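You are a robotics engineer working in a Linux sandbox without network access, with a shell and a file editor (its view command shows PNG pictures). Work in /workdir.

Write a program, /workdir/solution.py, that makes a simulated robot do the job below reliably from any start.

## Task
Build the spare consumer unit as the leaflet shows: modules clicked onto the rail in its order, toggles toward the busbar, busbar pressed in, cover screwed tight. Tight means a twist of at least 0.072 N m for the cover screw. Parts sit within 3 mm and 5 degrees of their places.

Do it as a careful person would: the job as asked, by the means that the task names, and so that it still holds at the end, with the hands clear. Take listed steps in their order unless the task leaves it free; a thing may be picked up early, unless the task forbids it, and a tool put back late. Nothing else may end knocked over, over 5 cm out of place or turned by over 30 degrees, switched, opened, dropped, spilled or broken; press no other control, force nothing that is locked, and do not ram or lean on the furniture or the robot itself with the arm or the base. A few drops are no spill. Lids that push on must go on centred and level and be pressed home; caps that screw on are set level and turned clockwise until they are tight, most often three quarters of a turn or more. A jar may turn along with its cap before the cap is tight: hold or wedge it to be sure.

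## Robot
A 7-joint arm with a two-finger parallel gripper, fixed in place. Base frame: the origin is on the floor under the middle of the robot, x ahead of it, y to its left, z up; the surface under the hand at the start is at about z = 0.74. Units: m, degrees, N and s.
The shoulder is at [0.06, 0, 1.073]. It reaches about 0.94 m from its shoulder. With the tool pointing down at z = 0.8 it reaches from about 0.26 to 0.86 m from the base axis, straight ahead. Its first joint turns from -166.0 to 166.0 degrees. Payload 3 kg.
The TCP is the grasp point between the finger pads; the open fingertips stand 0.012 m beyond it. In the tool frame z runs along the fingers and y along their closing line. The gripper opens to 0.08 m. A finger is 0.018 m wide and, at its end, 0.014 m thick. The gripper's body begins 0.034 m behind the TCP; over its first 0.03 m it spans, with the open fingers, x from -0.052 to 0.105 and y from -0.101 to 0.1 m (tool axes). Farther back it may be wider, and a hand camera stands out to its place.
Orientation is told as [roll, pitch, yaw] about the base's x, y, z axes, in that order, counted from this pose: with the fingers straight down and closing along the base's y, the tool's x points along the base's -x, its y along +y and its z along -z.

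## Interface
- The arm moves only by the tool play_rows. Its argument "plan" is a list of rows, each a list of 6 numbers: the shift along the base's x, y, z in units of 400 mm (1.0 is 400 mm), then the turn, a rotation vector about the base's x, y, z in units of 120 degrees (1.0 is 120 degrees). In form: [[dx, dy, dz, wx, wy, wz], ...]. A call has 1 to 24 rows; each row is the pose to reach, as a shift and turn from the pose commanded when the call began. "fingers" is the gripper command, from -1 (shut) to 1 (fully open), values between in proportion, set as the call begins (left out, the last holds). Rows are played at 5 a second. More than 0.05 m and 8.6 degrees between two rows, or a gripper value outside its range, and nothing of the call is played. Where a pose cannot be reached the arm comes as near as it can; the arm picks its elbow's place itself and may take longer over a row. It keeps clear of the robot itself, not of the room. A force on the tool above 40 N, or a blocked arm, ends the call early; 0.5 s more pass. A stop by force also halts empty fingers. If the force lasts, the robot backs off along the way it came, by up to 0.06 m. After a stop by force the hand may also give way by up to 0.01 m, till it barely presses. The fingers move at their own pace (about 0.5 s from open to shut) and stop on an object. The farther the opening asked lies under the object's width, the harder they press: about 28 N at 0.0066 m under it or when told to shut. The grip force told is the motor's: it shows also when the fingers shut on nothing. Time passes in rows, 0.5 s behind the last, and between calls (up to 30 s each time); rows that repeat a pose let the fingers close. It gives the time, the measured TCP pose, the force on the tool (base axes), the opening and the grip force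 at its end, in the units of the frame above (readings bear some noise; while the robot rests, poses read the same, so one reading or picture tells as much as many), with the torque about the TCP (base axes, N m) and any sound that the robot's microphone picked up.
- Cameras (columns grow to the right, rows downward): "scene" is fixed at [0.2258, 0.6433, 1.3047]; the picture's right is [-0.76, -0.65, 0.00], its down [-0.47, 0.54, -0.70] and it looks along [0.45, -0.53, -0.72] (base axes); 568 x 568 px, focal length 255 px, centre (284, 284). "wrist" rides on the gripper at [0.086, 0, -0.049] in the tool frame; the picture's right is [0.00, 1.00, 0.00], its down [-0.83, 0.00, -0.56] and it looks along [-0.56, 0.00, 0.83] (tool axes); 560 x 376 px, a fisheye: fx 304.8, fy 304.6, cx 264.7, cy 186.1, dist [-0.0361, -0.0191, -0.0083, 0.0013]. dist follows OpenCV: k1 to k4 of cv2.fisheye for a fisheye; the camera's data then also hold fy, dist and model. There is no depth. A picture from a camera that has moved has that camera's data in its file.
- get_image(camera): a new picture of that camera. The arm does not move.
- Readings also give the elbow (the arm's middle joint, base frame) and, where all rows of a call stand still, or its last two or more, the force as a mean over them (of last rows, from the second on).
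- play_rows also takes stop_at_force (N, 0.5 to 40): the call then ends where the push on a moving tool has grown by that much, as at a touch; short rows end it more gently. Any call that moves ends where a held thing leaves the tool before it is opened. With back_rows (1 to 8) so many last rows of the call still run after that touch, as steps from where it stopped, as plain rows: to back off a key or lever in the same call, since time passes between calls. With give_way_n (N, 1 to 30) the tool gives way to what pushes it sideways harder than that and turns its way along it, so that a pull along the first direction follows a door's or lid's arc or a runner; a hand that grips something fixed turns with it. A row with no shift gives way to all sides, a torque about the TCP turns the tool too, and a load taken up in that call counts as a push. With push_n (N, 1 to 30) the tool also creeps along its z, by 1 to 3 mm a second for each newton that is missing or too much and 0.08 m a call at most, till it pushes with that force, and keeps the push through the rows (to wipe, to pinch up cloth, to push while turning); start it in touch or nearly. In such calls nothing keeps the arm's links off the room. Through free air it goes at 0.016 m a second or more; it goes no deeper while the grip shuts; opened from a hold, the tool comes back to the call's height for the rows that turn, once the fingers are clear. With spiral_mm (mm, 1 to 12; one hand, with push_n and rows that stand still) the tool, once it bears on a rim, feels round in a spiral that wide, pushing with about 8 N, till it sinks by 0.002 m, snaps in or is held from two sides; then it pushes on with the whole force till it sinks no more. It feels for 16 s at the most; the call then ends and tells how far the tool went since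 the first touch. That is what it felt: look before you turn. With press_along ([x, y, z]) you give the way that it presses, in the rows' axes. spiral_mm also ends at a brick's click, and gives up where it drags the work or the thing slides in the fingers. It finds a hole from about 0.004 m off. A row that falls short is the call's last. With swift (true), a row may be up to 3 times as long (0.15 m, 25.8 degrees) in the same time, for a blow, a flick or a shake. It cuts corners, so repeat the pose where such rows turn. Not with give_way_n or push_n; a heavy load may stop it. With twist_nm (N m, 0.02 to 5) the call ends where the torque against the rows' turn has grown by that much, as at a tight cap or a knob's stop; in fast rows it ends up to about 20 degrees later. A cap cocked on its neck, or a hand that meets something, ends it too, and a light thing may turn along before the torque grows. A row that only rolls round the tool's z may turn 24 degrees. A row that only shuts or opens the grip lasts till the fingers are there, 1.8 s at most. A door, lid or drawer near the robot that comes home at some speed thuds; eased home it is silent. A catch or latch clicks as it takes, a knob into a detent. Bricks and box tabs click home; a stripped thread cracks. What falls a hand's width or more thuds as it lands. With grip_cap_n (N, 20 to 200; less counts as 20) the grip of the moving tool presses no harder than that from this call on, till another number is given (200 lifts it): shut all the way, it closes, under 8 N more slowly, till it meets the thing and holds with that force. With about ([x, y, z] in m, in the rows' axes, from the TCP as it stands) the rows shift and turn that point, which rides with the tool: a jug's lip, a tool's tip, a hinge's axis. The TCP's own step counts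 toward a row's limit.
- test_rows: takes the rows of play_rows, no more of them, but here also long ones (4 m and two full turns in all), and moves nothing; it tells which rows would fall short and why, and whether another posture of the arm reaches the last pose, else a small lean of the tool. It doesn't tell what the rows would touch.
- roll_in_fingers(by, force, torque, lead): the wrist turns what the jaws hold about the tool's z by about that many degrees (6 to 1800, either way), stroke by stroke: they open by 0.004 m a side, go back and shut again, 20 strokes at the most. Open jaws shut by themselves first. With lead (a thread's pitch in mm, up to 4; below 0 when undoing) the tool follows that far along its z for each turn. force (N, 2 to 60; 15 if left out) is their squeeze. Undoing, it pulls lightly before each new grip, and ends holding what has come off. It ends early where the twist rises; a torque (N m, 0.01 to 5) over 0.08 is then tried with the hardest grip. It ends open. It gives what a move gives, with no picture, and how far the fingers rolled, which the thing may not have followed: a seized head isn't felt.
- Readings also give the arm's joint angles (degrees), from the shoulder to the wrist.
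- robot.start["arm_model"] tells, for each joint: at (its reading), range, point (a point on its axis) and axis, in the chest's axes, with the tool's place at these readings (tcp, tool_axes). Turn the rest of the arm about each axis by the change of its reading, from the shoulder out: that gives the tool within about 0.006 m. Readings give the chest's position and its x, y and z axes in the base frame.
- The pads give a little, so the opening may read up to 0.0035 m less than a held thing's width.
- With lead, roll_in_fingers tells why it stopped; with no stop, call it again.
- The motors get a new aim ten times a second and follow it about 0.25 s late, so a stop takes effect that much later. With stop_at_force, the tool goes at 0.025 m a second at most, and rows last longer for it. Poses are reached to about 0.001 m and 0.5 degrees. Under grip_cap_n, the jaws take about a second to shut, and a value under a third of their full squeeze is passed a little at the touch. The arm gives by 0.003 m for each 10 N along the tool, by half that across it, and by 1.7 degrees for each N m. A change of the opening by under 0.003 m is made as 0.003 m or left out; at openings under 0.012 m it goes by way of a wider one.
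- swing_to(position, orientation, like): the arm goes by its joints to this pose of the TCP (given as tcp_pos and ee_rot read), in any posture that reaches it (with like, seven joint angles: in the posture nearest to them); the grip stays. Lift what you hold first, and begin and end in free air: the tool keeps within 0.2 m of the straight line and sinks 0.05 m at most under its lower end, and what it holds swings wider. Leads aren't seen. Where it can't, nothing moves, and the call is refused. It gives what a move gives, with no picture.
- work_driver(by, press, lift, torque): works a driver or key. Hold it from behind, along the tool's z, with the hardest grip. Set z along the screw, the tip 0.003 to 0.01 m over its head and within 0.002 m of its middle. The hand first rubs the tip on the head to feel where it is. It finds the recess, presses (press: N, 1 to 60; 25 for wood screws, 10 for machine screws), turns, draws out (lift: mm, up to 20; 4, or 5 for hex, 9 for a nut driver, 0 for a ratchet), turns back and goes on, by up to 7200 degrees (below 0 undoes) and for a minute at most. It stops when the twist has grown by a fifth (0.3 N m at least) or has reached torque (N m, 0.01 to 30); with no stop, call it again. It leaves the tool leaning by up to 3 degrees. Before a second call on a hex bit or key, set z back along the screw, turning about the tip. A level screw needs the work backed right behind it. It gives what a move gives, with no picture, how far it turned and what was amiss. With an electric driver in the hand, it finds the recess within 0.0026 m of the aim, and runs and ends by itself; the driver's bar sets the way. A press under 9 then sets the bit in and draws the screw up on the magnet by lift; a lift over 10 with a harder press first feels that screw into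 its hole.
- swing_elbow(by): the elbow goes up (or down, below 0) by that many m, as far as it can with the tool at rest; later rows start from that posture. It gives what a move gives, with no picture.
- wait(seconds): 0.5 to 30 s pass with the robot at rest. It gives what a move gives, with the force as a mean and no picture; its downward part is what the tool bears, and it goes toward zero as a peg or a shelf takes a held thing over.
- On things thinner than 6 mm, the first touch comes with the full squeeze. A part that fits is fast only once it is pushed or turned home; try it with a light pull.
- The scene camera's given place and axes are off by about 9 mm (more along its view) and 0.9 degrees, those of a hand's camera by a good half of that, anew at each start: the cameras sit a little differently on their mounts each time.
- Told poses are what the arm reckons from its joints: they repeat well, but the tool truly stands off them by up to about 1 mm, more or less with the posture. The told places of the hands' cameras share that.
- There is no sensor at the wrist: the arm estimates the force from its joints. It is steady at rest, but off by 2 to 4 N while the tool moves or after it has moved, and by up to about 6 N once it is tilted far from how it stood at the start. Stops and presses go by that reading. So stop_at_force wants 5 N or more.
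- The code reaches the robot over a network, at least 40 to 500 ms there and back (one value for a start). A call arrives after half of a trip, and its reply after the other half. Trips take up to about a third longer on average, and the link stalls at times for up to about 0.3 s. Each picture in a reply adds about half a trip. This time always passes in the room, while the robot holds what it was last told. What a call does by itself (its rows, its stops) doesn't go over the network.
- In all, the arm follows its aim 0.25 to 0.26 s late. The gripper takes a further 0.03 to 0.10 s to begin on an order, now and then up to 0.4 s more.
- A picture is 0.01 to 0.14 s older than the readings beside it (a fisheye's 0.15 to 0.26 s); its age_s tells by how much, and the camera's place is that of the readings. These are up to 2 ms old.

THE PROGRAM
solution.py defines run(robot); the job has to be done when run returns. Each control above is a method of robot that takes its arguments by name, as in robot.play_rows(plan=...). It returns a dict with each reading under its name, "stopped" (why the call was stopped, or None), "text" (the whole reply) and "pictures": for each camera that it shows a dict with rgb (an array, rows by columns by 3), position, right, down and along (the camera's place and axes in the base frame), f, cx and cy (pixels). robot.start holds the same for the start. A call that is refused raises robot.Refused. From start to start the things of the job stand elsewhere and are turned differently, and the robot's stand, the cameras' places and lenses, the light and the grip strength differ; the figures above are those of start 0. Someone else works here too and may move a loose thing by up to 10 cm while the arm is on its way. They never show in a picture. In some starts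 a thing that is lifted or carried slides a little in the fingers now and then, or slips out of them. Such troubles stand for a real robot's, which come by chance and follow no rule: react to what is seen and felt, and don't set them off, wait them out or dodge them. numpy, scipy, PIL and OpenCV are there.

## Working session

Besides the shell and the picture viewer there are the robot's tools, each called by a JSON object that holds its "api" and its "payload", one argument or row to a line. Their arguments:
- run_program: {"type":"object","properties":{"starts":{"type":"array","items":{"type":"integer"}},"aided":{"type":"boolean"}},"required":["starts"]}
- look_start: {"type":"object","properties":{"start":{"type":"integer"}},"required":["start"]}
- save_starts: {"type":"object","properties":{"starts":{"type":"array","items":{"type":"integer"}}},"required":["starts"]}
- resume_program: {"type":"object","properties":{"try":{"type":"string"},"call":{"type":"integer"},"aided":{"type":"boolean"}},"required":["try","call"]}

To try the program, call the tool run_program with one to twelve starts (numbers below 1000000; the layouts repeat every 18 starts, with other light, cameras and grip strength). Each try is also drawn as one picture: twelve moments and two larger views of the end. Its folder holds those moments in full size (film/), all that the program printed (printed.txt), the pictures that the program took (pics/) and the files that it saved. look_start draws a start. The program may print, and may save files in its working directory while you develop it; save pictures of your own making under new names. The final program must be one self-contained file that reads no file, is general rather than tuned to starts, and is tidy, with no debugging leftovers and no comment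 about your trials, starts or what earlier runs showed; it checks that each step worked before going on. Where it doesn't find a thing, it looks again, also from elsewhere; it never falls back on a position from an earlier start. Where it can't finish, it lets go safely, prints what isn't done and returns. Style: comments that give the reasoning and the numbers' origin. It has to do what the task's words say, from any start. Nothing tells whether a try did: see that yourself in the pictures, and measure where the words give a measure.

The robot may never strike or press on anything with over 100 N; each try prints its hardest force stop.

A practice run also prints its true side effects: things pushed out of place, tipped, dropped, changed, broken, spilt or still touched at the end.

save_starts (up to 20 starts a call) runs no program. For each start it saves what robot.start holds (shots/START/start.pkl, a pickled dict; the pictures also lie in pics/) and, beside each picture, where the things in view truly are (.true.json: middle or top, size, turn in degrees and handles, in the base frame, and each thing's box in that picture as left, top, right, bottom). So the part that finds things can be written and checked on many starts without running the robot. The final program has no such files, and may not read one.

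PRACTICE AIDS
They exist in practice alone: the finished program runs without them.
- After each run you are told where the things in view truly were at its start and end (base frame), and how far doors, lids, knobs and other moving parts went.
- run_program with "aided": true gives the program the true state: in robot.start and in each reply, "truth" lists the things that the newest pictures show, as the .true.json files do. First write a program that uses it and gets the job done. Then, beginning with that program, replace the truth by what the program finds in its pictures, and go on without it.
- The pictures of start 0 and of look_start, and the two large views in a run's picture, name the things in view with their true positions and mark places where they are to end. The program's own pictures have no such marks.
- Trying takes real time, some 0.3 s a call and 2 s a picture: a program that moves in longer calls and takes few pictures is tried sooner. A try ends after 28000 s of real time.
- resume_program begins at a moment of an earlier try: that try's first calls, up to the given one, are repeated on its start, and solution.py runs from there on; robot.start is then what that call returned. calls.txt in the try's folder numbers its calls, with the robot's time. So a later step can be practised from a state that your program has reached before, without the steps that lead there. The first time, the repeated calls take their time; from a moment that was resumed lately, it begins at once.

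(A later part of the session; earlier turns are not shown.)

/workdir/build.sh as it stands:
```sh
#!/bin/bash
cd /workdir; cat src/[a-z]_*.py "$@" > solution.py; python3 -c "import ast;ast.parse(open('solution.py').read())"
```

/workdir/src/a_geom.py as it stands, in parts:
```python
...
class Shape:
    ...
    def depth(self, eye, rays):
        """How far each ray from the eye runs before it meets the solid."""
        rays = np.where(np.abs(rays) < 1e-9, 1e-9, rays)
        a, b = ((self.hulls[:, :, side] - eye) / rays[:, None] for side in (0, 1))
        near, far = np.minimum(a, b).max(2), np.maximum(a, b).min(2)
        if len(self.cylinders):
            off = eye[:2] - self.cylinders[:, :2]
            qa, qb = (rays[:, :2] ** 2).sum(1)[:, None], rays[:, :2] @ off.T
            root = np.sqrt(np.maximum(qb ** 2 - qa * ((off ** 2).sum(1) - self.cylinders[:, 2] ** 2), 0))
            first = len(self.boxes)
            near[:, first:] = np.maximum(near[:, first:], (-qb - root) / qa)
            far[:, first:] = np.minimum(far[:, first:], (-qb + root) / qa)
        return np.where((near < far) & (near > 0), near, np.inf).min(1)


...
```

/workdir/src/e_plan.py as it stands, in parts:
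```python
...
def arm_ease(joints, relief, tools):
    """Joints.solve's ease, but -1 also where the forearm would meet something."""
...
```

```bash
cd /workdir; cat src/e_plan.py
```

```text
# ---------------------------------------------------------------------------- room for the hand

class Relief:
    """The height of the highest thing over each square mm of the board frame. What is
    clear of it can also come straight down to there and leave straight up."""

    CORNER, SIZE = np.array([-0.4, -0.75]), np.array([900, 1500])

    def __init__(self, things, frame):
        self.frame = frame
        heights = np.full(self.SIZE, BENCH, np.float32)
        boxes = [carry(inverse(frame) @ thing.pose, list(itertools.product(*hull)))
                 for thing in things for hull in thing.shape.hulls]
        for corners in sorted(boxes, key=lambda c: c[:, 2].max()):
            footprint = cv2.convexHull(np.int32((corners[:, :2] - self.CORNER)[:, ::-1] / MM * 16))
            cv2.fillConvexPoly(heights, footprint, float(corners[:, 2].max()), shift=4)
        self.widened = {0: heights}

    def widen(self, margin):
        if margin not in self.widened:
            disc = cv2.getStructuringElement(cv2.MORPH_ELLIPSE, (2 * margin + 1,) * 2)
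            self.widened[margin] = cv2.dilate(self.widened[0], disc)
        return self.widened[margin]

    def under(self, points, margin=0):
        """The greatest height within a margin (mm) of each point of the board frame."""
        cells = np.clip((points[..., :2] - self.CORNER) / MM + 0.5, 0, self.SIZE - 1).astype(np.int32)
        return self.widen(margin)[cells[..., 0], cells[..., 1]]

    def clearance(self, poses, points, margin):
        """For each pose: how high over all things a cloud of points stays that rides on it."""
        local = np.float32(inverse(self.frame) @ np.reshape(poses, (-1, 4, 4)))
        spots = np.float32(points) @ local[:, :3, :3].transpose(0, 2, 1) + local[:, None, :3, 3]
        return (spots[..., 2] - self.under(spots, margin)).min(1)


def swept(profile, ys, step):
    """Points round a profile in the tool's x and z, at each of the ys (mm)."""
    profile = np.array(profile, float)
    ring = np.vstack([np.linspace(a, b, int(np.ceil(np.linalg.norm(b - a) / step)), endpoint=False)
                      for a, b in zip(profile, np.roll(profile, -1, 0))])
    return np.array([(x, y, z) for x, z in ring for y in ys]) * MM


# The hand, from the task's figures: its tapered body, the camera's cube on its stalk, the
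# box on the other side, and the wrist.
FINGERTIP = 12.3 * MM
HAND = np.vstack([
    swept([(-24, -34), (24, -34), (32, -70), (32, -104), (-32, -104), (-32, -70)], np.linspace(-101, 101, 27), 9),
    swept([(70, -52), (84, -43), (100, -52), (107, -64), (100, -85), (30, -105), (30, -85)], np.linspace(-21, 21, 6), 9),
    swept([(-53, -45), (-28, -45), (-28, -104), (-53, -104)], np.linspace(-21, 21, 6), 9),
    swept([(-48, -104), (48, -104), (55, -260), (-55, -260)], np.linspace(-45, 45, 7), 16)])
FINGER = np.vstack([swept([(-9, 12.3), (9, 12.3), (9, -6), (-9, -6)], np.linspace(0, 14, 6), 3),
                    swept([(-10.5, -6), (10.5, -6), (10.5, -20), (-10.5, -20)], (0, 7, 14, 17, 20), 4),
                    swept([(-10.5, -20), (10.5, -20), (10.5, -36), (-10.5, -36)], (5, 12, 19, 23, 27), 4)])
# The forearm and the joints behind the wrist are taken as a row of balls.
BALL = 0.075 * unit(np.array(list(itertools.product((-1, -0.5, 0, 0.5, 1), (-1, -0.5, 0, 0.5, 1), (-1, -0.2)))))


def fingers(opening):
    one = FINGER + opening / 2 * Y
    return np.vstack([one, one * (1, -1, 1)])


def arm_ease(joints, relief, tools):
    """Joints.solve's ease, but -1 also where the forearm would meet something."""
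    angles, ease = joints.solve(tools)
    points = carry(inverse(relief.frame), joints.forward(np.radians(angles))[2])
    elbow, wrist = points[:, 3], points[:, 5]
    balls = np.stack([wrist + (elbow - wrist) * part for part in (0, 0.2, 0.4)], 1)[:, :, None] + BALL
    return np.where((balls[..., 2] > relief.under(balls, 15)).all((1, 2)), ease, -1.0)


# ---------------------------------------------------------------------------- grips

# tool: the tool's pose in the part's frame; room: how far each finger stands off before it
# shuts; cost: how much less sure the grip is than the part's best one; mounts: whether the
# part can be put in its place with it.
Grip = collections.namedtuple("Grip", "tool width room cost mounts")


def both_ways(at, down, closing, width, room, cost, mounts=False):
    """The two grips with the TCP at a point and the fingers along down (mm)."""
    return [Grip(pose(np.array(at) * MM, np.column_stack([np.cross(y, down), y, down])),
                 width * MM, room * MM, cost, mounts) for y in (closing, -closing)]


def sin_cos(degrees):
    return np.sin(np.radians(degrees)), np.cos(np.radians(degrees))


def module_grips(shape):
    """A module is longer than the jaws open, so it is mostly taken by the ends of its nose.
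    Leaning fingers turn a lying module upright, or reach a far one."""
    half = float(shape.high[1] / MM)
    grips = []
    for lean in (0, 12, 24, 35, 45, 55, 65, 75, 90):
        s, c = sin_cos(lean)
        height = 44.1 + 2 + 12.3 * c + 9 * s  # the finger's lowest corner clears the shoulder
        insets = [0] * (lean < 50) + [half] * (lean > 20) + [half - 8] * (lean > 20 and half > 12)
        for side, inset in itertools.product(BOTH if lean else (1,), insets):
            # The fingers are wider than a module, so they keep 2 mm away from its neighbour.
            grips += both_ways((0, -side * inset + 2 * (lean < 20), height), (0, side * s, -c), X, 44.8, 6,
                               0.3 * (inset == half), mounts=lean < 20)
    for lean in (0, -20, 20, -35, 35, -50, 50):  # by the nose's sides, to move it only
        s, c = sin_cos(lean)
        grips += both_ways((0, 0, 56), (s, 0, -c), Y, 2 * half, 5, 0.3)
    for side, lean in itertools.product(BOTH, (0, -20, 20)):  # lying, from notch to nose
        s, c = sin_cos(lean)
        grips += both_ways((4, -side * (half - 1), 36.6), (s, side * c, 0), Z, 62.8, 5, 0.5)
    return grips


def busbar_grips():
    """By the ends of its tab. The fingers' end faces just clear the bar, and when they lean,
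    the ground that it lies on; a lean of about 45 degrees brings it from lying to upright."""
    grips = []
    for lean, side in itertools.product((0, 15, 35, 40, 45, 50, 65, 78, 90), BOTH):
        s, c = sin_cos(lean)
        x = 3.5 - 9 * c if lean > 20 else 0
        z = 17.3 + (9 * s if x - 9 * c > -4.2 else (x + 4.2) * s / c)
        grips += both_ways((side * (x - 12.3 * s), 0, z + 12.3 * c), (side * s, 0, -c), Y, 27.8, 6, 0, mounts=lean < 55)
    # Lying, from its back to its prongs' tips, to move it only.
    for side, lean, y in itertools.product(BOTH, (0, -30, 30), (0, -27, 27, -45, 45)):
        s, c = sin_cos(lean)
        width = 16.8 if y else 25.8
        grips += both_ways((side * (3.5 - 12.3 * c - 9 * abs(s)), y - 12.3 * s, width / 2), (side * c, s, 0), Z,
                           width, 5, 1 + abs(y) / 40 + abs(lean) / 10)
    return grips


def cover_grips():
    return [grip for side, lean in itertools.product(BOTH, (0, -15, 15)) for s, c in [sin_cos(lean)]
            for grip in both_ways((46 * side, 0, 40.2 + 12.3 * c + 9 * abs(s)), (0, s, -c), X, 11.4, 8,
                                  abs(lean) / 10, mounts=True)]


class Part(Thing):
    """A loose thing with its grips and its place in the unit (board frame). It is the same
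    again when turned about its z by any of spins."""

    def __init__(self, name, shape, place=None, grips=(), spins=(0,)):
        super().__init__(name, shape)
        self.place, self.grips, self.spins = place, list(grips), spins
        self.mounted, self.failures = False, collections.Counter()
        # True fits have merits from 0.35 up, false ones up to 0.1; the driver's shape is rough.
        self.least_merit = 0.12 if shape is DRIVER else 0.2


Move = collections.namedtuple("Move", "part start grip goal final cost")


class Planner:
    """Finds the cheapest way to bring a part to its place, by one grip or by way of
    free places on the bench where it is put down and taken anew."""

    def __init__(self, joints, part, others, frame):
        self.joints, self.part, self.frame = joints, part, frame
        self.relief = Relief(others, frame)

    def costs(self, poses):
        """For each of the part's poses and each grip: its cost, or infinity."""
        relief, grips = self.relief, self.part.grips
        tools = np.reshape(poses, (-1, 1, 4, 4)) @ np.array([grip.tool for grip in grips])
        tilt = np.degrees(np.arccos(np.clip(-tools[..., 2, 2], -1, 1)))
        costs = np.where((tilt < 76) & (np.abs(tools[..., 2, 1]) < 0.4), (tilt / 50) ** 2, np.inf)
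        for k, grip in enumerate(grips):
            tips = fingers(grip.width + 2 * grip.room)
            # Cloud, margin beside it (mm) and under it, and the cost of having less.
            for cloud, beside, below, cost in ((tips, 1, 0.2 * MM, np.inf), (HAND, 5, 1.5 * MM, np.inf),
                                               (tips, 5, 0, 1), (HAND, 15, 6 * MM, 1)):
                live = np.flatnonzero(np.isfinite(costs[:, k]))
                costs[live, k] += np.where(relief.clearance(tools[live, k], cloud, beside) > below, 0, cost)
            costs[:, k] += grip.cost + 2 * self.part.failures[id(grip)]
        live = np.isfinite(costs)
        if live.any():
            ease = arm_ease(self.joints, relief, tools[live])
            costs[live] += np.where(ease > 4, np.maximum(0, 20 - ease) ** 2 / 50, np.inf)
        return costs

    def free_places(self, specks, keep_off=None):
        """Resting poses on the roomiest flat spots of board and bench that the arm reaches
        well, away from where screws may lie and from a point that is to be cleared."""
        relief, shape = self.relief, self.part.shape
        spots = grid(0.6, 0.01)
        x0, x1, y0, y1 = BENCH_TOP
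        inside = np.minimum.reduce([spots[:, 0] - x0, x1 - spots[:, 0], spots[:, 1] - y0, y1 - spots[:, 1]])
        reach = np.linalg.norm((carry(self.frame, spots) - self.joints.points[0])[:, :2], axis=1)
        spots = spots[(inside > 0.05) & (reach > 0.33) & (reach < 0.74)]
        for point, radius in [(speck, shape.radius) for speck in specks] + [(keep_off, 0.17)] * (keep_off is not None):
            spots = spots[np.linalg.norm((carry(self.frame, spots) - point)[:, :2], axis=1) > radius]
        spots[:, 2] = ground_under(carry(self.frame, spots), self.frame)
        # Roomy is far from the things that stand high, and from any step.
        cells = np.int32((spots[:, :2] - relief.CORNER) / MM).T
        heights = relief.widen(0)
        to_high, to_step = (cv2.distanceTransform(np.uint8(free), cv2.DIST_L2, 3)[cells[0], cells[1]] for free in
                            (heights < 25 * MM, relief.widen(1) == heights))
        roominess = np.where(to_step > 14, np.minimum(to_high, 130) + 2 * np.minimum(to_step, 50), -1)
        places = []
        for _ in range(16):
            best = roominess.argmax()
            if roominess[best] < 0:
                break
            roominess[np.linalg.norm(spots - spots[best], axis=1) < 0.06] = -1
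            for rotation, yaw in itertools.product(shape.rests, range(0, 360, 30)):
                place = pose(spots[best]) @ turn(Z, yaw) @ lowered(shape, rotation)
                points = carry(place, shape.skin[::2])
                level = spots[best, 2]
                if relief.under(points, 5).max() < level + MM and relief.under(points).min() > level - MM \
                        and points[:, 0].min() > x0 + 0.01 and np.abs(points[:, 1]).max() < y1 - 0.01:
                    places.append(self.frame @ place)
        return places

    def first_move(self, stops=(), park=False):
        """The first move of the cheapest way to the part's place, or None; with park, it
        has to end on one of the stops. Each putting down costs 3, each metre carried to it 2."""
        part = self.part
        starts = [part.pose @ turn(Z, spin) for spin in part.spins]
        taking = self.costs(starts)
        if not np.isfinite(taking).any():
            return None
        places = [self.frame @ part.place, *stops]
        costs = self.costs(places)
        costs[0, [not grip.mounts for grip in part.grips]] = np.inf
        away = np.array([np.linalg.norm(place[:3, 3] - starts[0][:3, 3]) for place in places])
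        left = np.r_[0, np.full(len(stops), 50 if park else np.inf)]
        for _ in range(3):
            by_grip = (costs + left[:, None]).min(0)
            left = np.minimum(left, (costs + by_grip).min(1) + 3 + 2 * away)
        left[0] = np.inf if park else 0
        total = taking[:, None] + (costs + left[:, None])
        start, place, grip = np.unravel_index(total.argmin(), total.shape)
        if np.isfinite(total.min()):
            return Move(part, starts[start], part.grips[grip], places[place], bool(place == 0), total.min())
        return None


def next_move(joints, part, things, frame, specks):
    """The next move that brings a part nearer to being mounted: of the part itself, or
    else of one of the fewest loose neighbours without which there is room to take it."""
    def planner(mover, gone=()):
        return Planner(joints, mover, [t for t in things if t is not mover and t not in gone], frame)

    def best(planner):
        direct = planner.first_move()
        if direct and direct.cost < 3:  # no way by a stop costs less
            return direct
        return planner.first_move(planner.free_places(specks))

    move = best(planner(part))
    if move:
        return move
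    near = sorted((t for t in things if t is not part and isinstance(t, Part) and t.grips and not t.mounted
                   and t.shape.radius > 0.04), key=lambda t: np.linalg.norm(t.middle - part.middle))[:5]
    for gone in itertools.chain(*(itertools.combinations(near, count) for count in (1, 2, 3, 4))):
        if best(planner(part, gone)):
            for mover in map(planner, gone):
                move = mover.first_move(mover.free_places(specks, part.middle), park=True)
                if move:
                    return move
    raise Trouble(f"there is no way to take the {part.name}")
```

```bash
cd /workdir; cat src/f_bench.py
```

```text
# ---------------------------------------------------------------------------- the bench

# The leaflet's row from right to left, which is also the order of its steps: name, units
# of width, and the paints of nose and toggle.
ROW = [("main switch", 2, "white", "red"), ("safety switch", 2, "grey", "black"),
       ("green breaker", 1, "green", "black"), ("red breaker", 1, "red", "black"),
       *[("blue breaker", 1, "blue", "black")] * 2, *[("yellow breaker", 1, "yellow", "black")] * 2,
       ("blank module", 1, "black", None)]

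# Views that cover the board and the bench beside it, from sides that see between the
# modules: x and y of the target, distance, heading and dip.
SURVEY = [(-0.08, -0.36, 0.3, 0, 80), (-0.1, -0.18, 0.3, 0, 85), (-0.12, 0, 0.28, 0, 85),
          (-0.1, 0.16, 0.28, 0, 85), (-0.04, 0.3, 0.3, 0, 80), (-0.02, 0.38, 0.3, 40, 70),
          (0.03, 0.27, 0.27, 90, 65), (-0.16, 0.05, 0.25, 90, 70), (-0.16, -0.2, 0.25, -70, 70),
          (0.1, -0.3, 0.25, -70, 80), (0.16, -0.07, 0.35, 0, 50)]


class Bench:
    """What is known of the things on the bench, and the looking that finds it out."""

    def __init__(self, arm):
        self.arm, self.mount = arm, Mount()
        picture = arm.robot.start["pictures"]["wrist"]
        self.camera = inverse(arm.pose) @ View(picture, arm.pose, arm.opening, self.mount).told
        self.base, self.board = Thing("base", BASE), Thing("board", BOARD)
        self.leaflet = Thing("leaflet", LEAFLET)
        self.modules, edge = [], -5.5 * PITCH
        for name, units, nose, toggle in ROW:
            shape = module_shape(units, nose, toggle)
            self.modules.append(Part(name, shape, shift(0, edge + units * PITCH / 2, SEAT), module_grips(shape)))
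            edge += units * PITCH
        self.busbar = Part("busbar", BUSBAR, shift(-0.0355, PITCH / 2, 0.0418), busbar_grips(), spins=(0, 180))
        self.cover = Part("cover", COVER, shift(z=POST_TOP - 0.0337), cover_grips(), spins=(0, 180))
        self.driver = Part("screwdriver", DRIVER)
        # Large and coloured things first: each that is found rules out guesses for the rest.
        self.loose = [self.cover, self.driver, *self.modules[2:8], *self.modules[:2], self.modules[8], self.busbar]
        self.specks = []
        self.held, self.in_hand = None, None

    def things(self, *but):
        """All that has a known place outside the hand."""
        return [t for t in (self.base, self.board, self.leaflet, *self.loose)
                if t.pose is not None and t is not self.held and t not in but]

    @property
    def frame(self):
        return self.base.pose

    @property
    def heading(self):
        return bearing(self.frame[:3, 0])

    def at(self, x=0.0, y=0.0, z=0.0):
        """A point of the board frame."""
        return carry(self.frame, (x, y, z))

    def cloud(self):
        """Points on all that rides on the tool."""
        load = [carry(self.in_hand, self.held.shape.skin[::2])] if self.held else []
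        return np.vstack([HAND, fingers(self.arm.opening), *load])

    def travel(self, goal):
        """Goes to a pose by the lowest route that is clear and within reach. Low, because
        a thing that slips from the fingers should not fall far."""
        arm = self.arm
        if self.frame is None:
            return arm.move(*arm.route(goal, 0), step=0.045)
        relief, cloud = Relief(self.things(), self.frame), self.cloud()
        # What has not been found yet may stand as high as a module on its end.
        lowest = 0.12 if any(part.pose is None for part in self.loose) else 0.06
        for other_way, height in itertools.product((False, True), lowest + np.array([0, 3, 6, 9, 13, 18, 25]) / 100):
            route = arm.route(goal, self.frame[2, 3] + height, other_way)
            across = [route[0]] + [m for a, b in zip(route, route[1:-1]) for m in arm.line(a, b, 0.02)]
            if relief.clearance(across, cloud, 8).min() > 0.012 and arm.reaches(route):
                return arm.move(*route, step=0.03 if self.held else 0.045)
        raise NoWay("the arm has no clear way there")

    def snap(self):
        picture = self.arm.robot.get_image(camera="wrist")["pictures"]["wrist"]
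        return View(picture, self.arm.pose, self.arm.opening, self.mount)

    def tool_to_see(self, target, distance, yaw, dip):
        """The tool's pose from which the camera looks at the target along a heading,
        dipped by so many degrees under the horizontal."""
        own_dip = np.degrees(np.arcsin(self.camera[2, 2]))
        tool = tool_pose((0, 0, 0), yaw, dip - own_dip)
        camera = tool @ self.camera
        return pose(target - distance * camera[:3, 2] - camera[:3, 3]) @ tool

    def look(self, target, distance, yaw, dip):
        """A picture from as near to the asked side as the arm has room and reaches with ease."""
        wishes = sorted(itertools.product((0, -15, 15, -30, 30, -50, 50, -75, 75, -110, 110, -145, 145),
                                          (0, -8, -16, -24, -32), (0, 30, 70)),
                        key=lambda w: abs(w[0]) + 2 * abs(w[1]) + w[2])
        tools = np.array([self.tool_to_see(target, distance + far * MM, yaw + a, max(40, dip + b))
                          for a, b, far in wishes])
        if self.frame is None:
            ease = self.arm.joints.solve(tools)[1]
        else:
            relief = Relief(self.things(), self.frame)
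            ease = np.where(relief.clearance(tools, self.cloud(), 15) > 0.015,
                            arm_ease(self.arm.joints, relief, tools), -1)
        for _ in range(4):
            best = np.argmax(np.minimum(ease, 10))
            if ease[best] < 2:
                break
            try:
                self.travel(tools[best])
                return self.snap()
            except NoWay:
                ease[[abs(a - wishes[best][0]) < 25 for a, _, _ in wishes]] = -1
        raise NoWay("the arm has no room to look")

    def find_board(self):
        """Looks down from high up, first where the hand stands and then further round."""
        ahead = bearing(self.arm.pose[:3, 3])
        for swing in (0, 35, -35, -70, 70, -105, 105):
            azimuth = np.clip(ahead + swing, -120, 120)
            base = find_base(self.look(carry(turn(Z, azimuth), (0.6, 0, 0.75)), 0.42, azimuth, 72))
            if base:
                self.base.pose = base.pose
                return
        raise Trouble("the unit's base is nowhere to be seen")

    def calibrate(self):
        """The base is fixed, so views of it from all round tell both where it is and how
        the camera sits: turning the hand shows the offset across the tool, tilting it the
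        offset along the tool. Each view differs little enough from the last to be matched."""
        sightings = []
        for yaw, dip, distance in ((0, 80, 0.27), (0, 48, 0.24), (45, 66, 0.24), (90, 56, 0.22),
                                   (100, 88, 0.24), (150, 80, 0.25), (-60, 60, 0.24)):
            view = self.look(self.at(z=0.02), distance, self.heading + yaw, dip)
            # First the base alone is laid into the new picture; its edges found there
            # are then within the joint fit's reach.
            seen = self.base.placed(self.frame)
            slide(seen, [view], (), grid(0.012, 0.001, *view.pose[:3, :2].T))
            fit([seen], [view], reaches=(5, 4, 3, 2, 1.5))
            sightings.append((view, inverse(view.pose) @ seen.pose))
            self._solve_mount(sightings)
        views = [view for view, _ in sightings]
        if fit([self.base], views, reaches=(2, 1.5, 1.5), give=LEVEL, mount=self.mount) < 0.5:
            raise Trouble("the pictures of the base don't agree")
        # The base's lit faces tell how the camera renders white.
        whites = np.vstack([view.sample(view.rgb, view.project(points[paints == "white"]))
                            for view in views for points, paints in [view.faces(self.base, ())]])
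        whites = whites[whites.max(1) < 248]
        self.mount.white = np.median(whites / whites[:, 1:2], 0) * np.percentile(whites[:, 1], 80)
        self.board.pose = self.frame
        return views

    def _solve_mount(self, sightings):
        corners = np.array(list(itertools.product(*zip(BASE.low, BASE.high))))

        def misses(x):
            self.mount.error = x[:6]
            self.base.pose = pose(x[6:9]) @ turn(Z, x[9])
            apart = [carry(view.pose @ seen, corners) - carry(self.frame, corners) for view, seen in sightings]
            return np.r_[np.ravel(apart) / MM, x[:6] / MOUNT_SPREAD]

        start = np.r_[self.mount.error, self.frame[:3, 3], self.heading]
        misses(least_squares(misses, start, loss="soft_l1", x_scale="jac").x)

    def survey(self):
        return [self.look(self.at(x, y), distance, self.heading + yaw, dip) for x, y, distance, yaw, dip in SURVEY]

    def get_to_know(self):
        """Finds the board, calibrates the camera and finds all that lies about."""
        self.find_board()
        close = self.calibrate()
        views = self.survey()
        # The long board fixes the heading better than the base alone can.
        fit([self.base, self.board], close + views, reaches=(5, 4, 3, 2, 1.5, 1.5), give=LEVEL, mount=self.mount)
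        self.leaflet.pose = find_leaflet(views, self.things(), self.frame)[1]
        self.seek(views, (-0.28, 0.2, -0.52, 0.52))
        self.specks = find_specks(views + close, self.things(), self.frame, (-0.24, 0.16, -0.52, 0.52))

    def seek(self, views, area):
        """Tries to find in these views whatever has no known place."""
        plan = Plan(views, self.frame, area, 0.003)
        for part in self.loose:
            if part.pose is None:
                merit, where = find(part, plan, self.things())
                if merit > part.least_merit:
                    part.pose = where

    def review(self, views):
        """Checks the loose things that the views show well; gives those that are gone."""
        gone = []
        for part in self.loose:
            if part.pose is None or part.mounted or part is self.held:
                continue
            others = self.things(part)
            points = carry(part.pose, part.shape.skin[::3])
            if max(view.sees(points, others).mean() for view in views) > 0.7:
                trial = part.placed(part.pose)
                if measure(trial, views, others, self.frame) < part.least_merit:
                    gone.append(part)
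                elif gap(trial.pose, part.pose)[0] > 2 * MM:
                    part.pose = trial.pose
        return gone

    def search(self, part, last_seen):
        """Looks for a part that isn't where it was: round that spot first, then everywhere."""
        part.pose = None
        x, y, _ = carry(inverse(self.frame), last_seen)
        for attempt in range(3):
            if attempt == 0:
                area = (x - 0.17, x + 0.17, y - 0.17, y + 0.17)
                views = [self.look(self.at(x + dx, y + dy), 0.28, self.heading + yaw, 78) for dx, dy, yaw in
                         ((-0.05, 0, 0), (0, -0.06, -60), (0.04, 0, 0), (0, 0.06, 70))]
            else:
                area = (-0.26, 0.3, -0.61, 0.61)
                views = self.survey() + [self.look(self.at(dx, 0.48 * side), 0.3, self.heading + 50 * side * attempt, 70)
                                         for side in BOTH for dx in (-0.12, 0.08)]
            for other in self.review(views):
                other.pose = None
            self.seek(views, area)
            if part.pose is not None:
                return
        raise Trouble(f"the {part.name} is nowhere to be seen")

    def locate(self, part, yaw):
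        """Makes sure of a part and its neighbours in a fresh view, which it gives."""
        for _ in range(3):
            if part.pose is None:
                self.search(part, self.at())
            view = self.look(part.middle, 0.23, yaw, 72)
            for missed in self.review([view]):
                if missed.pose is not None:
                    self.search(missed, missed.middle)
                    view = None
            if view:
                return view
        raise Trouble(f"the things round the {part.name} are unclear")
```

```bash
cd /workdir; cat src/g_hand.py src/h_job.py; cat dev/hooks.py dev/t5.py dev/off.py dev/m1.py
```

```text
# ---------------------------------------------------------------------------- taking and putting

TOUCH = 6        # N; the force reading drifts by up to 4 N while the arm moves
# How far a held thing may be off in the tool's frame: the pads centre it and square it up.
HELD = np.array([0.004, 0.0003, 0.004, 0.01, 0.1, 0.01])


def squared_up(in_hand, planned):
    """A part's pose in the tool's frame once the pads have centred it and turned its faces
    parallel to them, which leaves only its shifts along them and its turn between them."""
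    error = in_hand @ inverse(planned)
    return shift(error[0, 3], 0, error[2, 3]) @ turn(Y, np.degrees(rotation_between(planned, in_hand)[1])) @ planned


class Hand:
    """Takes parts, carries them and puts them down."""

    def __init__(self, bench):
        self.bench, self.arm = bench, bench.arm
        self.move, self.seen = None, None

    def tool_for(self, where):
        """The tool's pose that puts the held part there."""
        return where @ inverse(self.bench.in_hand)

    @property
    def held_pose(self):
        return self.arm.pose @ self.bench.in_hand

    def holds(self):
        """The pads give by up to 3.5 mm."""
        return -3.5 * MM < self.arm.opening - self.move.grip.width < 2 * MM

    def check_hold(self):
        if not self.holds():
            raise Trouble(f"the {self.bench.held.name} is not in the fingers")

    def feel(self, goal, force=TOUCH, step=0.003):
        """Goes toward a pose until the tool touches something; tells whether it did."""
        stopped = self.arm.play(self.arm.line(self.arm.aim, goal, step), stop_at_force=force)
        self.arm.aim = self.arm.pose
        if self.bench.held:
            self.check_hold()
        return bool(stopped)

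    def rise(self, height):
        self.arm.move(shift(z=height) @ self.arm.aim, step=0.015)

    def fetch(self, part):
        """Ends with the part in a grip in which it can be mounted."""
        bench, mover, view = self.bench, part, None
        for _ in range(20):
            if view is None:
                view = bench.locate(mover, bearing(part.middle) if part.pose is not None else bench.heading)
            move = next_move(self.arm.joints, part, bench.things(), bench.frame, bench.specks)
            if move.part is not mover:
                mover, view = move.part, None
            elif self.take(move, view):
                if move.final:
                    return
                self.put(move.goal)
                mover, view = part, None
        raise Trouble(f"the {part.name} can't be brought into a good grip")

    def take(self, move, view):
        """Takes the part, unless a last look from just above shows that the plan is stale."""
        bench, arm, part, grip = self.bench, self.arm, move.part, move.grip
        part.pose, self.move = move.start, move
        arm.grip(grip.width + 2 * grip.room)
        bench.travel(shift(z=0.05) @ part.pose @ grip.tool)
        if measure(part, [view, bench.snap()], bench.things(part), bench.frame) < part.least_merit:
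            raise Trouble(f"the {part.name} has moved")
        metres, degrees = gap(part.pose, move.start)
        if metres > 3 * MM or degrees > 4:
            return False
        tool = part.pose @ grip.tool
        arm.move(shift(z=0.04) @ tool)
        if self.feel(tool, TOUCH + 2, 0.005):
            raise Trouble(f"the fingers met something on their way to the {part.name}")
        arm.settle(tool)
        arm.grip(0)
        if not self.holds():
            raise Trouble(f"the fingers missed the {part.name}")
        bench.held, bench.in_hand = part, inverse(arm.pose) @ part.pose
        bench.in_hand = squared_up(bench.in_hand, inverse(grip.tool))
        self.seen = self.sighting(bench.in_hand)
        if self.seen is None:
            self.let_go()
            raise Trouble(f"the {part.name} isn't in the fingers as planned")
        self.rise(0.03)
        self.check_hold()
        return True

    def sighting(self, guess):
        """The held part's pose in the tool's frame as a new picture shows it, or None."""
        bench = self.bench
        view, others, tool = bench.snap(), bench.things(), self.arm.pose
        fits = []
        for tilt in (0, 0, -6, 6, -14, 14, -25, 25):
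            trial = bench.held.placed(tool @ turn(Y, tilt) @ guess)
            if fits:  # it isn't where it was
                slide(trial, [view], others, grid(0.012, 0.001, tool[:3, 0], tool[:3, 2]))
            share = fit([trial], [view], others, (8, 6, 4, 3, 2, 2), HELD, tool[:3, :3])
            fits.append((share, inverse(tool) @ trial.pose))
            if fits[0][0] > 0.5:
                break
        merit, seen = max(fits, key=lambda f: f[0])
        self.merit = merit
        return seen if merit > 0.3 else None

    def inspect(self):
        """Looks whether the part has slid in the fingers. From so near, a fit is off by up to
        2 mm along the line of sight, but by the same each time: only its change counts."""
        bench = self.bench
        self.check_hold()
        seen = self.sighting(self.seen)
        if seen is None:
            raise Trouble(f"it is unclear how the {bench.held.name} sits in the fingers")
        corners = np.array(list(itertools.product(*zip(bench.held.shape.low, bench.held.shape.high))))
        self.slid = np.linalg.norm(carry(seen, corners) - carry(self.seen, corners), axis=1).mean()
        if self.slid > 1.5 * MM:
            bench.in_hand, self.seen = seen @ inverse(self.seen) @ bench.in_hand, seen

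    def press(self, most):
        """Presses straight down from a touch until something snaps, then eases off. The arm
        springs sideways under load, so the aim gives way to the side force that this makes."""
        arm = self.arm
        snaps, zero = arm.heard["snap"], arm.force
        for depth in [4, 2.5] + [1.5] * 10:
            aside = np.clip((arm.force - zero)[:2], -5, 5) * 0.2 * MM
            arm.play([shift(*aside, -depth * MM) @ arm.aim] * 2)
            if arm.heard["snap"] > snaps or arm.force[2] > most:
                break
        arm.play([arm.pose] * 2)
        return arm.heard["snap"] > snaps

    def poke(self, point, yaw, most):
        """Presses on a point from above with the shut fingers; tells whether that made a snap."""
        tool = tool_pose(point + FINGERTIP * Z, yaw)
        self.arm.grip(0)
        self.bench.travel(shift(z=0.02) @ tool)
        if not self.feel(shift(z=-0.004) @ tool, step=0.002):
            raise Trouble("the fingers found nothing to press on")
        snapped = self.press(most)
        self.rise(0.02)
        return snapped

    def let_go(self):
        part = self.bench.held
        part.pose = self.held_pose
        self.arm.grip(self.move.grip.width + 2 * self.move.grip.room)
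        self.bench.held = None
        self.rise(0.05)

    def put(self, where, inspect=True):
        """Sets the held part down on a free place."""
        self.bench.travel(shift(z=0.03) @ self.tool_for(where))
        if inspect:
            self.inspect()
        tool = self.tool_for(where)
        self.arm.move(shift(z=0.028) @ tool)
        self.feel(shift(z=-0.005) @ tool)
        self.let_go()

    def free(self):
        """After trouble: ends with empty fingers well above the bench. A part that is still
        held is set down; one that has slipped out is looked for."""
        bench, arm, move = self.bench, self.arm, self.move
        arm.aim = arm.pose
        if move:
            move.part.failures[id(move.grip)] += 1
        if bench.held and self.holds():
            planner = Planner(arm.joints, bench.held, bench.things(), bench.frame)
            places = [move.start] + planner.free_places(bench.specks)
            costs = planner.costs(places)[:, [grip is move.grip for grip in bench.held.grips]]
            try:
                self.put(places[costs.argmin()], inspect=False)
            except Trouble:
                arm.aim = arm.pose
                if bench.held and self.holds():
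                    self.feel(shift(z=bench.frame[2, 3] + BENCH - arm.pose[2, 3]) @ arm.pose, step=0.005)
                    self.let_go()
        lost, last_seen = bench.held, bench.held and bench.held.placed(self.held_pose).middle
        bench.held = self.move = None
        if move and not lost and arm.opening < move.grip.width + move.grip.room:
            arm.grip(move.grip.width + 2 * move.grip.room)
        arm.play(arm.line(arm.aim, shift(z=max(0, bench.frame[2, 3] + 0.14 - arm.aim[2, 3])) @ arm.aim, 0.015))
        arm.aim = arm.pose
        if lost:
            bench.search(lost, last_seen)


# ---------------------------------------------------------------------------- the job

class Job:
    """The leaflet's steps."""

    def __init__(self, hand):
        self.hand, self.bench, self.arm = hand, hand.bench, hand.arm
        self.snapped_at = [np.zeros(3)]

    def place(self, part, x=0.0, y=0.0, z=0.0):
        """A part's place, shifted by so many mm. A clicked module is drawn to its true place,
        which shows by how much the arm's reckoning is off there."""
        off = np.median(self.snapped_at, 0) * (1, 1, 0)
        return self.bench.frame @ pose(off + np.array([x, y, z]) * MM) @ part.place

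    def height_over_place(self):
        return (self.hand.held_pose[2, 3] - self.place(self.bench.held)[2, 3]) / MM

    def attempt(self, step, *arguments):
        """Tries a step until it has worked; after trouble the hand is freed and looks anew."""
        for tries_left in reversed(range(6)):
            try:
                return step(*arguments)
            except Trouble:
                self.hand.free()
                if not tries_left:
                    raise

    def mount_module(self, module):
        hand, bench, arm = self.hand, self.bench, self.arm

        def tool(*offset):
            return hand.tool_for(self.place(module, *offset))

        hand.fetch(module)
        pops = arm.heard["pop"]
        bench.travel(tool(0, 3, 80))
        hand.inspect()
        # Brushing a neighbour pops it off the rail. So the module comes down 3 mm beside it,
        # closes up just above the rail's end stops, and tries from the far side inward.
        arm.move(tool(0, 3, 78))
        if hand.feel(tool(0, 3, 14), step=0.005):
            raise Trouble(f"the {module.name} met something on its way to the rail")
        first = 0.4 if module is bench.modules[-1] else 1.0
        for x, y in ((0, 0), (0, -0.6), (-1, 0), (1, 0), (0, -1.2), (0, 0.8), (-1, -0.8), (1, -0.8), (-2, 0), (2, 0)):
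            arm.settle(tool(x, first + y, 13))
            hand.feel(tool(x, first + y, -3), step=0.002)
            if self.height_over_place() < 3.5 and hand.press(30):
                break
        else:
            raise Trouble(f"the {module.name} doesn't click onto the rail")
        self.snapped_at.append((inverse(bench.frame) @ hand.held_pose)[:3, 3] - module.place[:3, 3])
        hand.let_go()
        module.pose, module.mounted = bench.frame @ module.place, True
        if arm.heard["pop"] > pops:
            self.press_modules()

    def press_modules(self):
        """Presses on each mounted module, for one of them has been heard to pop off."""
        for module in reversed(self.bench.modules):
            if module.mounted:
                # Clear of the toggle; the shut fingers are 18 mm wide along the rail.
                self.hand.poke(carry(self.place(module), (0.009, 0, 0.068)), self.bench.heading + 90, 28)

    def mount_busbar(self):
        hand, bench, arm, busbar = self.hand, self.bench, self.arm, self.bench.busbar

        def tool(*offset):
            return hand.tool_for(self.place(busbar, *offset))

        hand.fetch(busbar)
        bench.travel(tool(0, 0, 42))
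        hand.inspect()
        arm.move(tool(0, 0, 14))
        # The prongs have 0.7 mm to spare in the modules' slot, and are 8.8 mm long.
        for x in (0, -0.8, 0.8, -1.6, 1.6, -2.4, 2.4, -3.2, 3.2):
            arm.settle(tool(x, 0, 12))
            hand.feel(tool(x, 0, -2), step=0.002)
            if self.height_over_place() < 6:
                break
        else:
            raise Trouble("the busbar's prongs don't find their slot")
        snaps = arm.heard["snap"]
        hand.let_go()
        busbar.pose = self.place(busbar)
        hand.poke(carry(busbar.pose, (0, 0, 0.0258)), bench.heading, 35)
        if arm.heard["snap"] == snaps:
            raise Trouble("the busbar doesn't snap in")
        busbar.mounted = True

    def mount_cover(self):
        hand, bench, arm, cover = self.hand, self.bench, self.arm, self.bench.cover

        def tool(*offset):
            return hand.tool_for(self.place(cover, *offset))

        hand.fetch(cover)
        bench.travel(tool(0, 0, 58))
        hand.inspect()
        arm.move(tool(0, 0, 56))
        hand.feel(tool(0, 0, 10), step=0.004)
        bench.snap()
        for x, y in sorted(itertools.product((0, -0.7, 0.7, -1.4, 1.4), repeat=2), key=lambda o: np.hypot(*o)):
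            arm.settle(tool(x, y, 9))
            hand.feel(tool(x, y, -4), step=0.002)
            if self.height_over_place() < 3:
                break
        else:
            raise Trouble("the cover doesn't go on")
        hand.press(20)
        hand.let_go()
        cover.mounted = True


# ---- development hooks
import pickle, time
_count = [0]
_B = [None]
def _saving_snap(self):
    _B[0] = self
    picture = self.arm.robot.get_image(camera="wrist")["pictures"]["wrist"]
    _count[0] += 1
    p = {k: v for k, v in picture.items() if k != 'rgb'}
    p['jpg'] = cv2.imencode('.jpg', np.asarray(picture['rgb']), [cv2.IMWRITE_JPEG_QUALITY, 98, cv2.IMWRITE_JPEG_SAMPLING_FACTOR, cv2.IMWRITE_JPEG_SAMPLING_FACTOR_444])[1]
    pickle.dump(dict(pic=p, tool=self.arm.pose, opening=self.arm.opening, mount=self.mount.error, white=self.mount.white, base=self.base.pose,
                     clock=self.arm.reply['clock'], leaflet=self.leaflet.pose, specks=self.specks,
                     held=self.held and self.loose.index(self.held), in_hand=self.in_hand,
                     things=[(t.name, t.pose, t.mounted) for t in self.loose]), open(f'v{_count[0]:03d}.pkl', 'wb'))
    view = View(picture, self.arm.pose, self.arm.opening, self.mount); view.number = _count[0]
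    return view
Bench.snap = _saving_snap
_logf = open('log.txt', 'w')
def log(*a):
    b = _B[0]
    print(f"[{b.arm.reply['clock']:.0f}s v{_count[0]}]" if b else '', *a, file=_logf, flush=True)
def tell(p, shape=None):
    if p is None: return 'none'
    l = inverse(_B[0].frame) @ p; m = (carry(l, shape.middle) if shape else l[:3, 3]) * 1000
    return f"({m[0]:.1f},{m[1]:.1f},{m[2]:.1f}) up{np.round(l[2,:3],2).tolist()} yaw{bearing(l[:3,0] if abs(l[2,0])<.7 else l[:3,1]):.1f}"
def telltool(p):
    t = inverse(_B[0].frame) @ p
    return f"({t[0,3]*1e3:.1f},{t[1,3]*1e3:.1f},{t[2,3]*1e3:.1f}) y{wrap(tool_yaw(t)):.0f} p{np.degrees(np.arcsin(t[2,0])):.0f}"
def wrapf(owner, name, after):
    f = getattr(owner, name) if owner else globals()[name]
    def g(*a, **k):
        try: r = f(*a, **k)
        except Trouble as e:
            log(name, 'TROUBLE', e); raise
        after(r, *a, **k); return r
    setattr(owner, name, g) if owner else globals().__setitem__(name, g)
def _mv(m, *a):
    log('move', m.part.name, tell(m.start, m.part.shape), telltool(m.start @ m.grip.tool), '->', tell(m.goal, m.part.shape), telltool(m.goal @ m.grip.tool), f'w{m.grip.width*1e3:.0f} cost {m.cost:.1f}', 'FINAL' * m.final)
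wrapf(None, 'next_move', _mv)
wrapf(None, 'find', lambda r, t, *a: log('find', t.name, round(r[0], 2), tell(r[1], t.shape)))
_measure = measure
def measure(t, views, *a):
    r = _measure(t, views, *a)
    if len(views) <= 2 and (len(views) == 2 or r < 0.3): log('  measure', t.name, len(views), round(r, 2), tell(t.pose, t.shape))
    return r
wrapf(Bench, 'review', lambda r, *a: r and log('gone', [t.name for t in r]))
wrapf(Hand, 'take', lambda r, h, *a: log('take', r, 'w', h.arm.opening))
wrapf(Hand, 'feel', lambda r, h, *a, **k: log('  feel', r, tell(h.held_pose) if h.bench.held else telltool(h.arm.pose), 'F', h.arm.force))
_inspect = Hand.inspect
def _ins(h, *a, **k):
    old = h.bench.in_hand
    try: return _inspect(h, *a, **k)
    finally:
        d = h.bench.in_hand @ inverse(old)
        log('inspect', round(getattr(h, 'merit', 0), 2), 'slid', round(getattr(h,'slid',0)*1e3,1), np.round(d[:3, 3] * 1e3, 1), np.round(np.degrees(rotation_between(old, h.bench.in_hand)), 1))
Hand.inspect = _ins
def _play(r, arm, *a, **k):
    extra = [l for l in arm.reply['text'].split('\n') if not l.startswith(('clock','tcp_pos','ee_rot','force:','ft_torque','gripper_width','finger_force','joint','elbow','chest','mean force')) and 'as much as was asked' not in l]
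    if extra: log('    !', ' / '.join(extra)[:300], 'F', arm.force, 'w', arm.opening, 'q', arm.reply['joint angles'] if 'snap' not in extra[0] else '')
wrapf(Arm, 'play', _play)
wrapf(Arm, 'call', _play)
wrapf(Arm, 'move', lambda *a, **k: None)
wrapf(Hand, 'sighting', lambda r, h, g: r is not None and log('  sighting', round(h.merit, 2), np.round((r @ inverse(h.bench.in_hand))[:3, 3] * 1e3, 1), np.round(np.degrees(rotation_between(h.bench.in_hand, r)), 1)))
wrapf(Hand, 'press', lambda r, h, *a: log('  press', r, tell(h.held_pose) if h.bench.held else telltool(h.arm.pose), 'F', h.arm.force))
def resume(robot, run, n):
    """state of an earlier try at its picture n"""
    start = robot.start
    robot.start = {**pickle.load(open(f"/workdir/shots/{int(run.split('start')[1]) % 18}/start.pkl", 'rb'))}
    arm = Arm(robot); b = Bench(arm); robot.start = start; arm._note(start); arm.aim = arm.pose
    d = pickle.load(open(f'/workdir/runs/{run}/v{n:03d}.pkl', 'rb'))
    b.mount.error = d['mount']; b.mount.white = d['white']; b.base.pose = b.board.pose = d['base']; b.leaflet.pose = d['leaflet']
    for t, (nm, p, m) in zip(b.loose, d['things']): t.pose, t.mounted = p, m
    b.specks = d['specks']; _B[0] = b
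    return arm, b, Hand(b)
def _reaches(self, goals):
    try: t = self.robot.test_rows(plan=self._rows(goals))["text"]
    except self.robot.Refused as e: t = 'refused ' + str(e)
    if 'every row is in reach' not in t: log('    test', telltool(goals[-1]), t[:200].replace('\n', ' / '), np.round(self.reply['joint angles']).tolist())
    return 'every row is in reach' in t
Arm.reaches = _reaches
wrapf(Hand, 'free', lambda *a: log('freed'))
wrapf(Bench, 'travel', lambda r, b, *a: (abs(b.arm.reply['joint angles'][4]) > 90 or abs(b.arm.reply['joint angles'][2]) > 60) and log('    posture', np.round(b.arm.reply['joint angles']).tolist()))
for _n in ('mount_module', 'mount_busbar', 'mount_cover'): wrapf(Job, _n, lambda *a: None)


def run(robot):
    arm = Arm(robot); b = Bench(arm); hand = Hand(b); job = Job(hand)
    try:
        b.get_to_know()
        log('mount', (b.mount.error*1000).round(1), 'base', b.frame[:3,3].round(4), round(b.heading,2), 'leaflet', tell(b.leaflet.pose), 'specks', [np.round(carry(inverse(b.frame), s)*1e3).tolist() for s in b.specks])
        for m in b.modules:
            job.attempt(job.mount_module, m)
            log('MOUNTED', m.name)
        b.look(b.at(z=.05), .25, b.heading, 70)
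        job.attempt(job.mount_busbar); log('MOUNTED busbar')
        b.look(b.at(z=.05), .25, b.heading, 70)
        job.attempt(job.mount_cover); log('MOUNTED cover')
        b.look(b.at(z=.05), .25, b.heading, 70)
    except Trouble as e:
        print('TROUBLE', e)
    print(sum(m.mounted for m in b.loose), 'mounted', 'cpu', round(time.process_time()), 'clock', arm.reply['clock'])
    import resource; print('MB', resource.getrusage(resource.RUSAGE_SELF).ru_maxrss // 1000)
"""offline access to the library and to saved views"""
import glob, pickle, sys, time
exec(''.join(open(f).read() for f in sorted(glob.glob('/workdir/src/[a-z]_*.py'))))
from vw import mosaic
def loadv(path, mount=None):
    d = pickle.load(open(path, 'rb')); p = dict(d['pic']); p['rgb'] = cv2.imdecode(p['jpg'], 1)
    if mount is None: mount = Mount(); mount.error = d['mount']
    v = View(p, d['tool'], d['opening'], mount); v.d = d; v.raw = p['rgb']; return v
def draw(v, things, sc=1.5, others=(), crop=None, color=(255,0,255)):
    im = cv2.resize(v.raw, None, fx=sc, fy=sc, interpolation=cv2.INTER_CUBIC); U=[]
    for t in things:
        if t.pose is None: continue
        uv = v.outline(t, [o for o in (*others,*things) if o is not t and o.pose is not None])[1]; U.append(uv)
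        for u in (uv+.5)*sc-.5: cv2.circle(im,(int(u[0]*16),int(u[1]*16)),9,color,-1,cv2.LINE_AA,4)
    if crop and U and len(U:=np.vstack(U)):
        a=np.maximum(U.min(0)-crop,0)*sc; b=(U.max(0)+crop)*sc; im=im[int(a[1]):int(b[1]),int(a[0]):int(b[0])]
    return np.ascontiguousarray(im[::-1, ::-1])

def loadrun(k, first=-17, last=None):
    fs = sorted(glob.glob(f'/workdir/data/{k}/v*.pkl'))
    d = pickle.load(open(fs[-1], 'rb')); m = Mount(); m.error = d['mount']
    return [loadv(f, m) for f in fs[first:last]], d['base']

def setwhite(views, B):
    base = Thing('base', BASE, B); w = []
    for v in views:
        px, pa = v.faces(base, ()); w.append(v.sample(v.rgb, v.project(px[pa == 'white'])))
    w = np.vstack(w); w = w[w.max(1) < 248]
    views[0].mount.white = np.median(w / w[:, 1:2], 0) * np.percentile(w[:, 1], 80)
def tell(t, B):
    if t.pose is None: return 'none'
    l = inverse(B) @ t.pose; m = carry(l, t.shape.middle) * 1000
    return f"({m[0]:.1f},{m[1]:.1f},{m[2]:.1f}) up{np.round(l[2,:3],2).tolist()} yaw{bearing(l[:3,0] if abs(l[2,0])<.7 else l[:3,1]):.0f}"

S={n:module_shape(*a) for n,a in dict(red=(1,'red','black'),green=(1,'green','black'),blue=(1,'blue','black'),yellow=(1,'yellow','black'),main=(2,'white','red'),safety=(2,'grey','black'),blank=(1,'black',None)).items()}
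S.update(cover=COVER,driver=DRIVER,busbar=BUSBAR,base=BASE,board=BOARD,leaflet=LEAFLET,screw=SCREW)
def loadworld(k):
    views,B=loadrun(k,-17,None); th,e,w=pickle.load(open(f'/workdir/data/things{k}.pkl','rb'))
    views[0].mount.error=e; views[0].mount.white=w
    return views,[Thing(n,S[n],p) for n,p in th],th[0][1]
def joints(k): return Joints(pickle.load(open(f'/workdir/shots/{k}/start.pkl','rb')))
def tellmove(m,B,shape):
    if m is None: return None
    def one(p):
        t=inverse(B)@p@m.grip.tool
        return f"{tell(Thing('',shape,p),B)} tool yaw {wrap(tool_yaw(t)):.0f} pitch {np.degrees(np.arcsin(t[2,0])):.0f}"
    return f"{one(m.start)} -> {one(m.goal)} w{m.grip.width*1000:.0f} {'FINAL' if m.final else ''}"

class FakeArm:
    def __init__(s,k=0):
        s.robot=type('R',(),{})(); s.robot.start=pickle.load(open(f'/workdir/shots/{k}/start.pkl','rb'))
        s.joints=Joints(s.robot.start); s.pose=s.aim=read_pose(s.robot.start); s.opening=.08; s.reply=s.robot.start
def loadstate(run,n):
    """bench as it was at picture n of a run, and the picture"""
    k=int(run.split('start')[1])%18
    d=pickle.load(open(f'/workdir/runs/{run}/v{n:03d}.pkl','rb'))
    b=Bench(FakeArm(k)); b.mount.error=d['mount']; b.mount.white=d['white']; b.base.pose=b.board.pose=d['base']; b.leaflet.pose=d['leaflet']
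    for t,(nm,p,m) in zip(b.loose,d['things']): t.pose,t.mounted=p,m
    b.specks=d['specks']; b.in_hand=d['in_hand']; b.arm.pose=b.arm.aim=d['tool']; b.arm.opening=d['opening']
    if d['held'] is not None: b.held=b.loose[d['held']]
    return b,loadv(f'/workdir/runs/{run}/v{n:03d}.pkl',b.mount)
from off import *
import resource
def mb(t): print(t,resource.getrusage(resource.RUSAGE_SELF).ru_maxrss//1000, round(time.process_time(),1))
mb('import')
b,_=loadstate('011_start3',19); vs=[loadv(f'/workdir/runs/011_start3/v{n:03d}.pkl',b.mount) for n in range(2,20)]
for v in vs: v.raw=v.d=None
mb('views')
for t in b.loose: t.pose=None
b.leaflet.pose=find_leaflet(vs[7:],[b.base,b.board],b.frame)[1]; mb('leaflet')
b.seek(vs[7:],(-0.28, 0.2, -0.52, 0.52)); mb('seek')
print([t.name for t in b.loose if t.pose is None])
b.specks=find_specks(vs,b.things(),b.frame,(-0.24, 0.16, -0.52, 0.52)); mb('specks')
next_move(b.arm.joints,b.modules[0],b.things(),b.frame,b.specks); mb('plan')
```

```bash
cd /workdir; python3 - <<'E'
import re
p='src/a_geom.py'; s=open(p).read()
s=s.replace('''        """How far each ray from the eye runs before it meets the solid."""
        rays = np.where''','''        """How far each ray from the eye runs before it meets the solid."""
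        if len(rays) > 4000:  # in parts, to spare memory
            return np.concatenate([self.depth(eye, part) for part in np.array_split(rays, len(rays) // 2000)])
        rays = np.where''')
open(p,'w').write(s)
E
export OMP_NUM_THREADS=1; ./o m1.py
```

```text
import 130 1.0
views 231 1.4
leaflet 238 2.4
seek 259 29.6
[]
specks 324 36.1
plan 446 41.6
```

```bash
cd /workdir; python3 - <<'E'
p='src/e_plan.py'; s=open(p).read()
s=s.replace('''            ease = arm_ease(self.joints, relief, tools[live])
''','''            parts = np.array_split(tools[live], 1 + live.sum() // 1000)
            ease = np.concatenate([arm_ease(self.joints, relief, part) for part in parts])
''')
open(p,'w').write(s)
E
export OMP_NUM_THREADS=1; ./o m1.py; ./build.sh dev/hooks.py dev/t5.py
```

```text
import 130 0.8
views 231 1.1
leaflet 239 2.0
seek 261 25.5
[]
specks 322 30.9
plan 338 35.8
```

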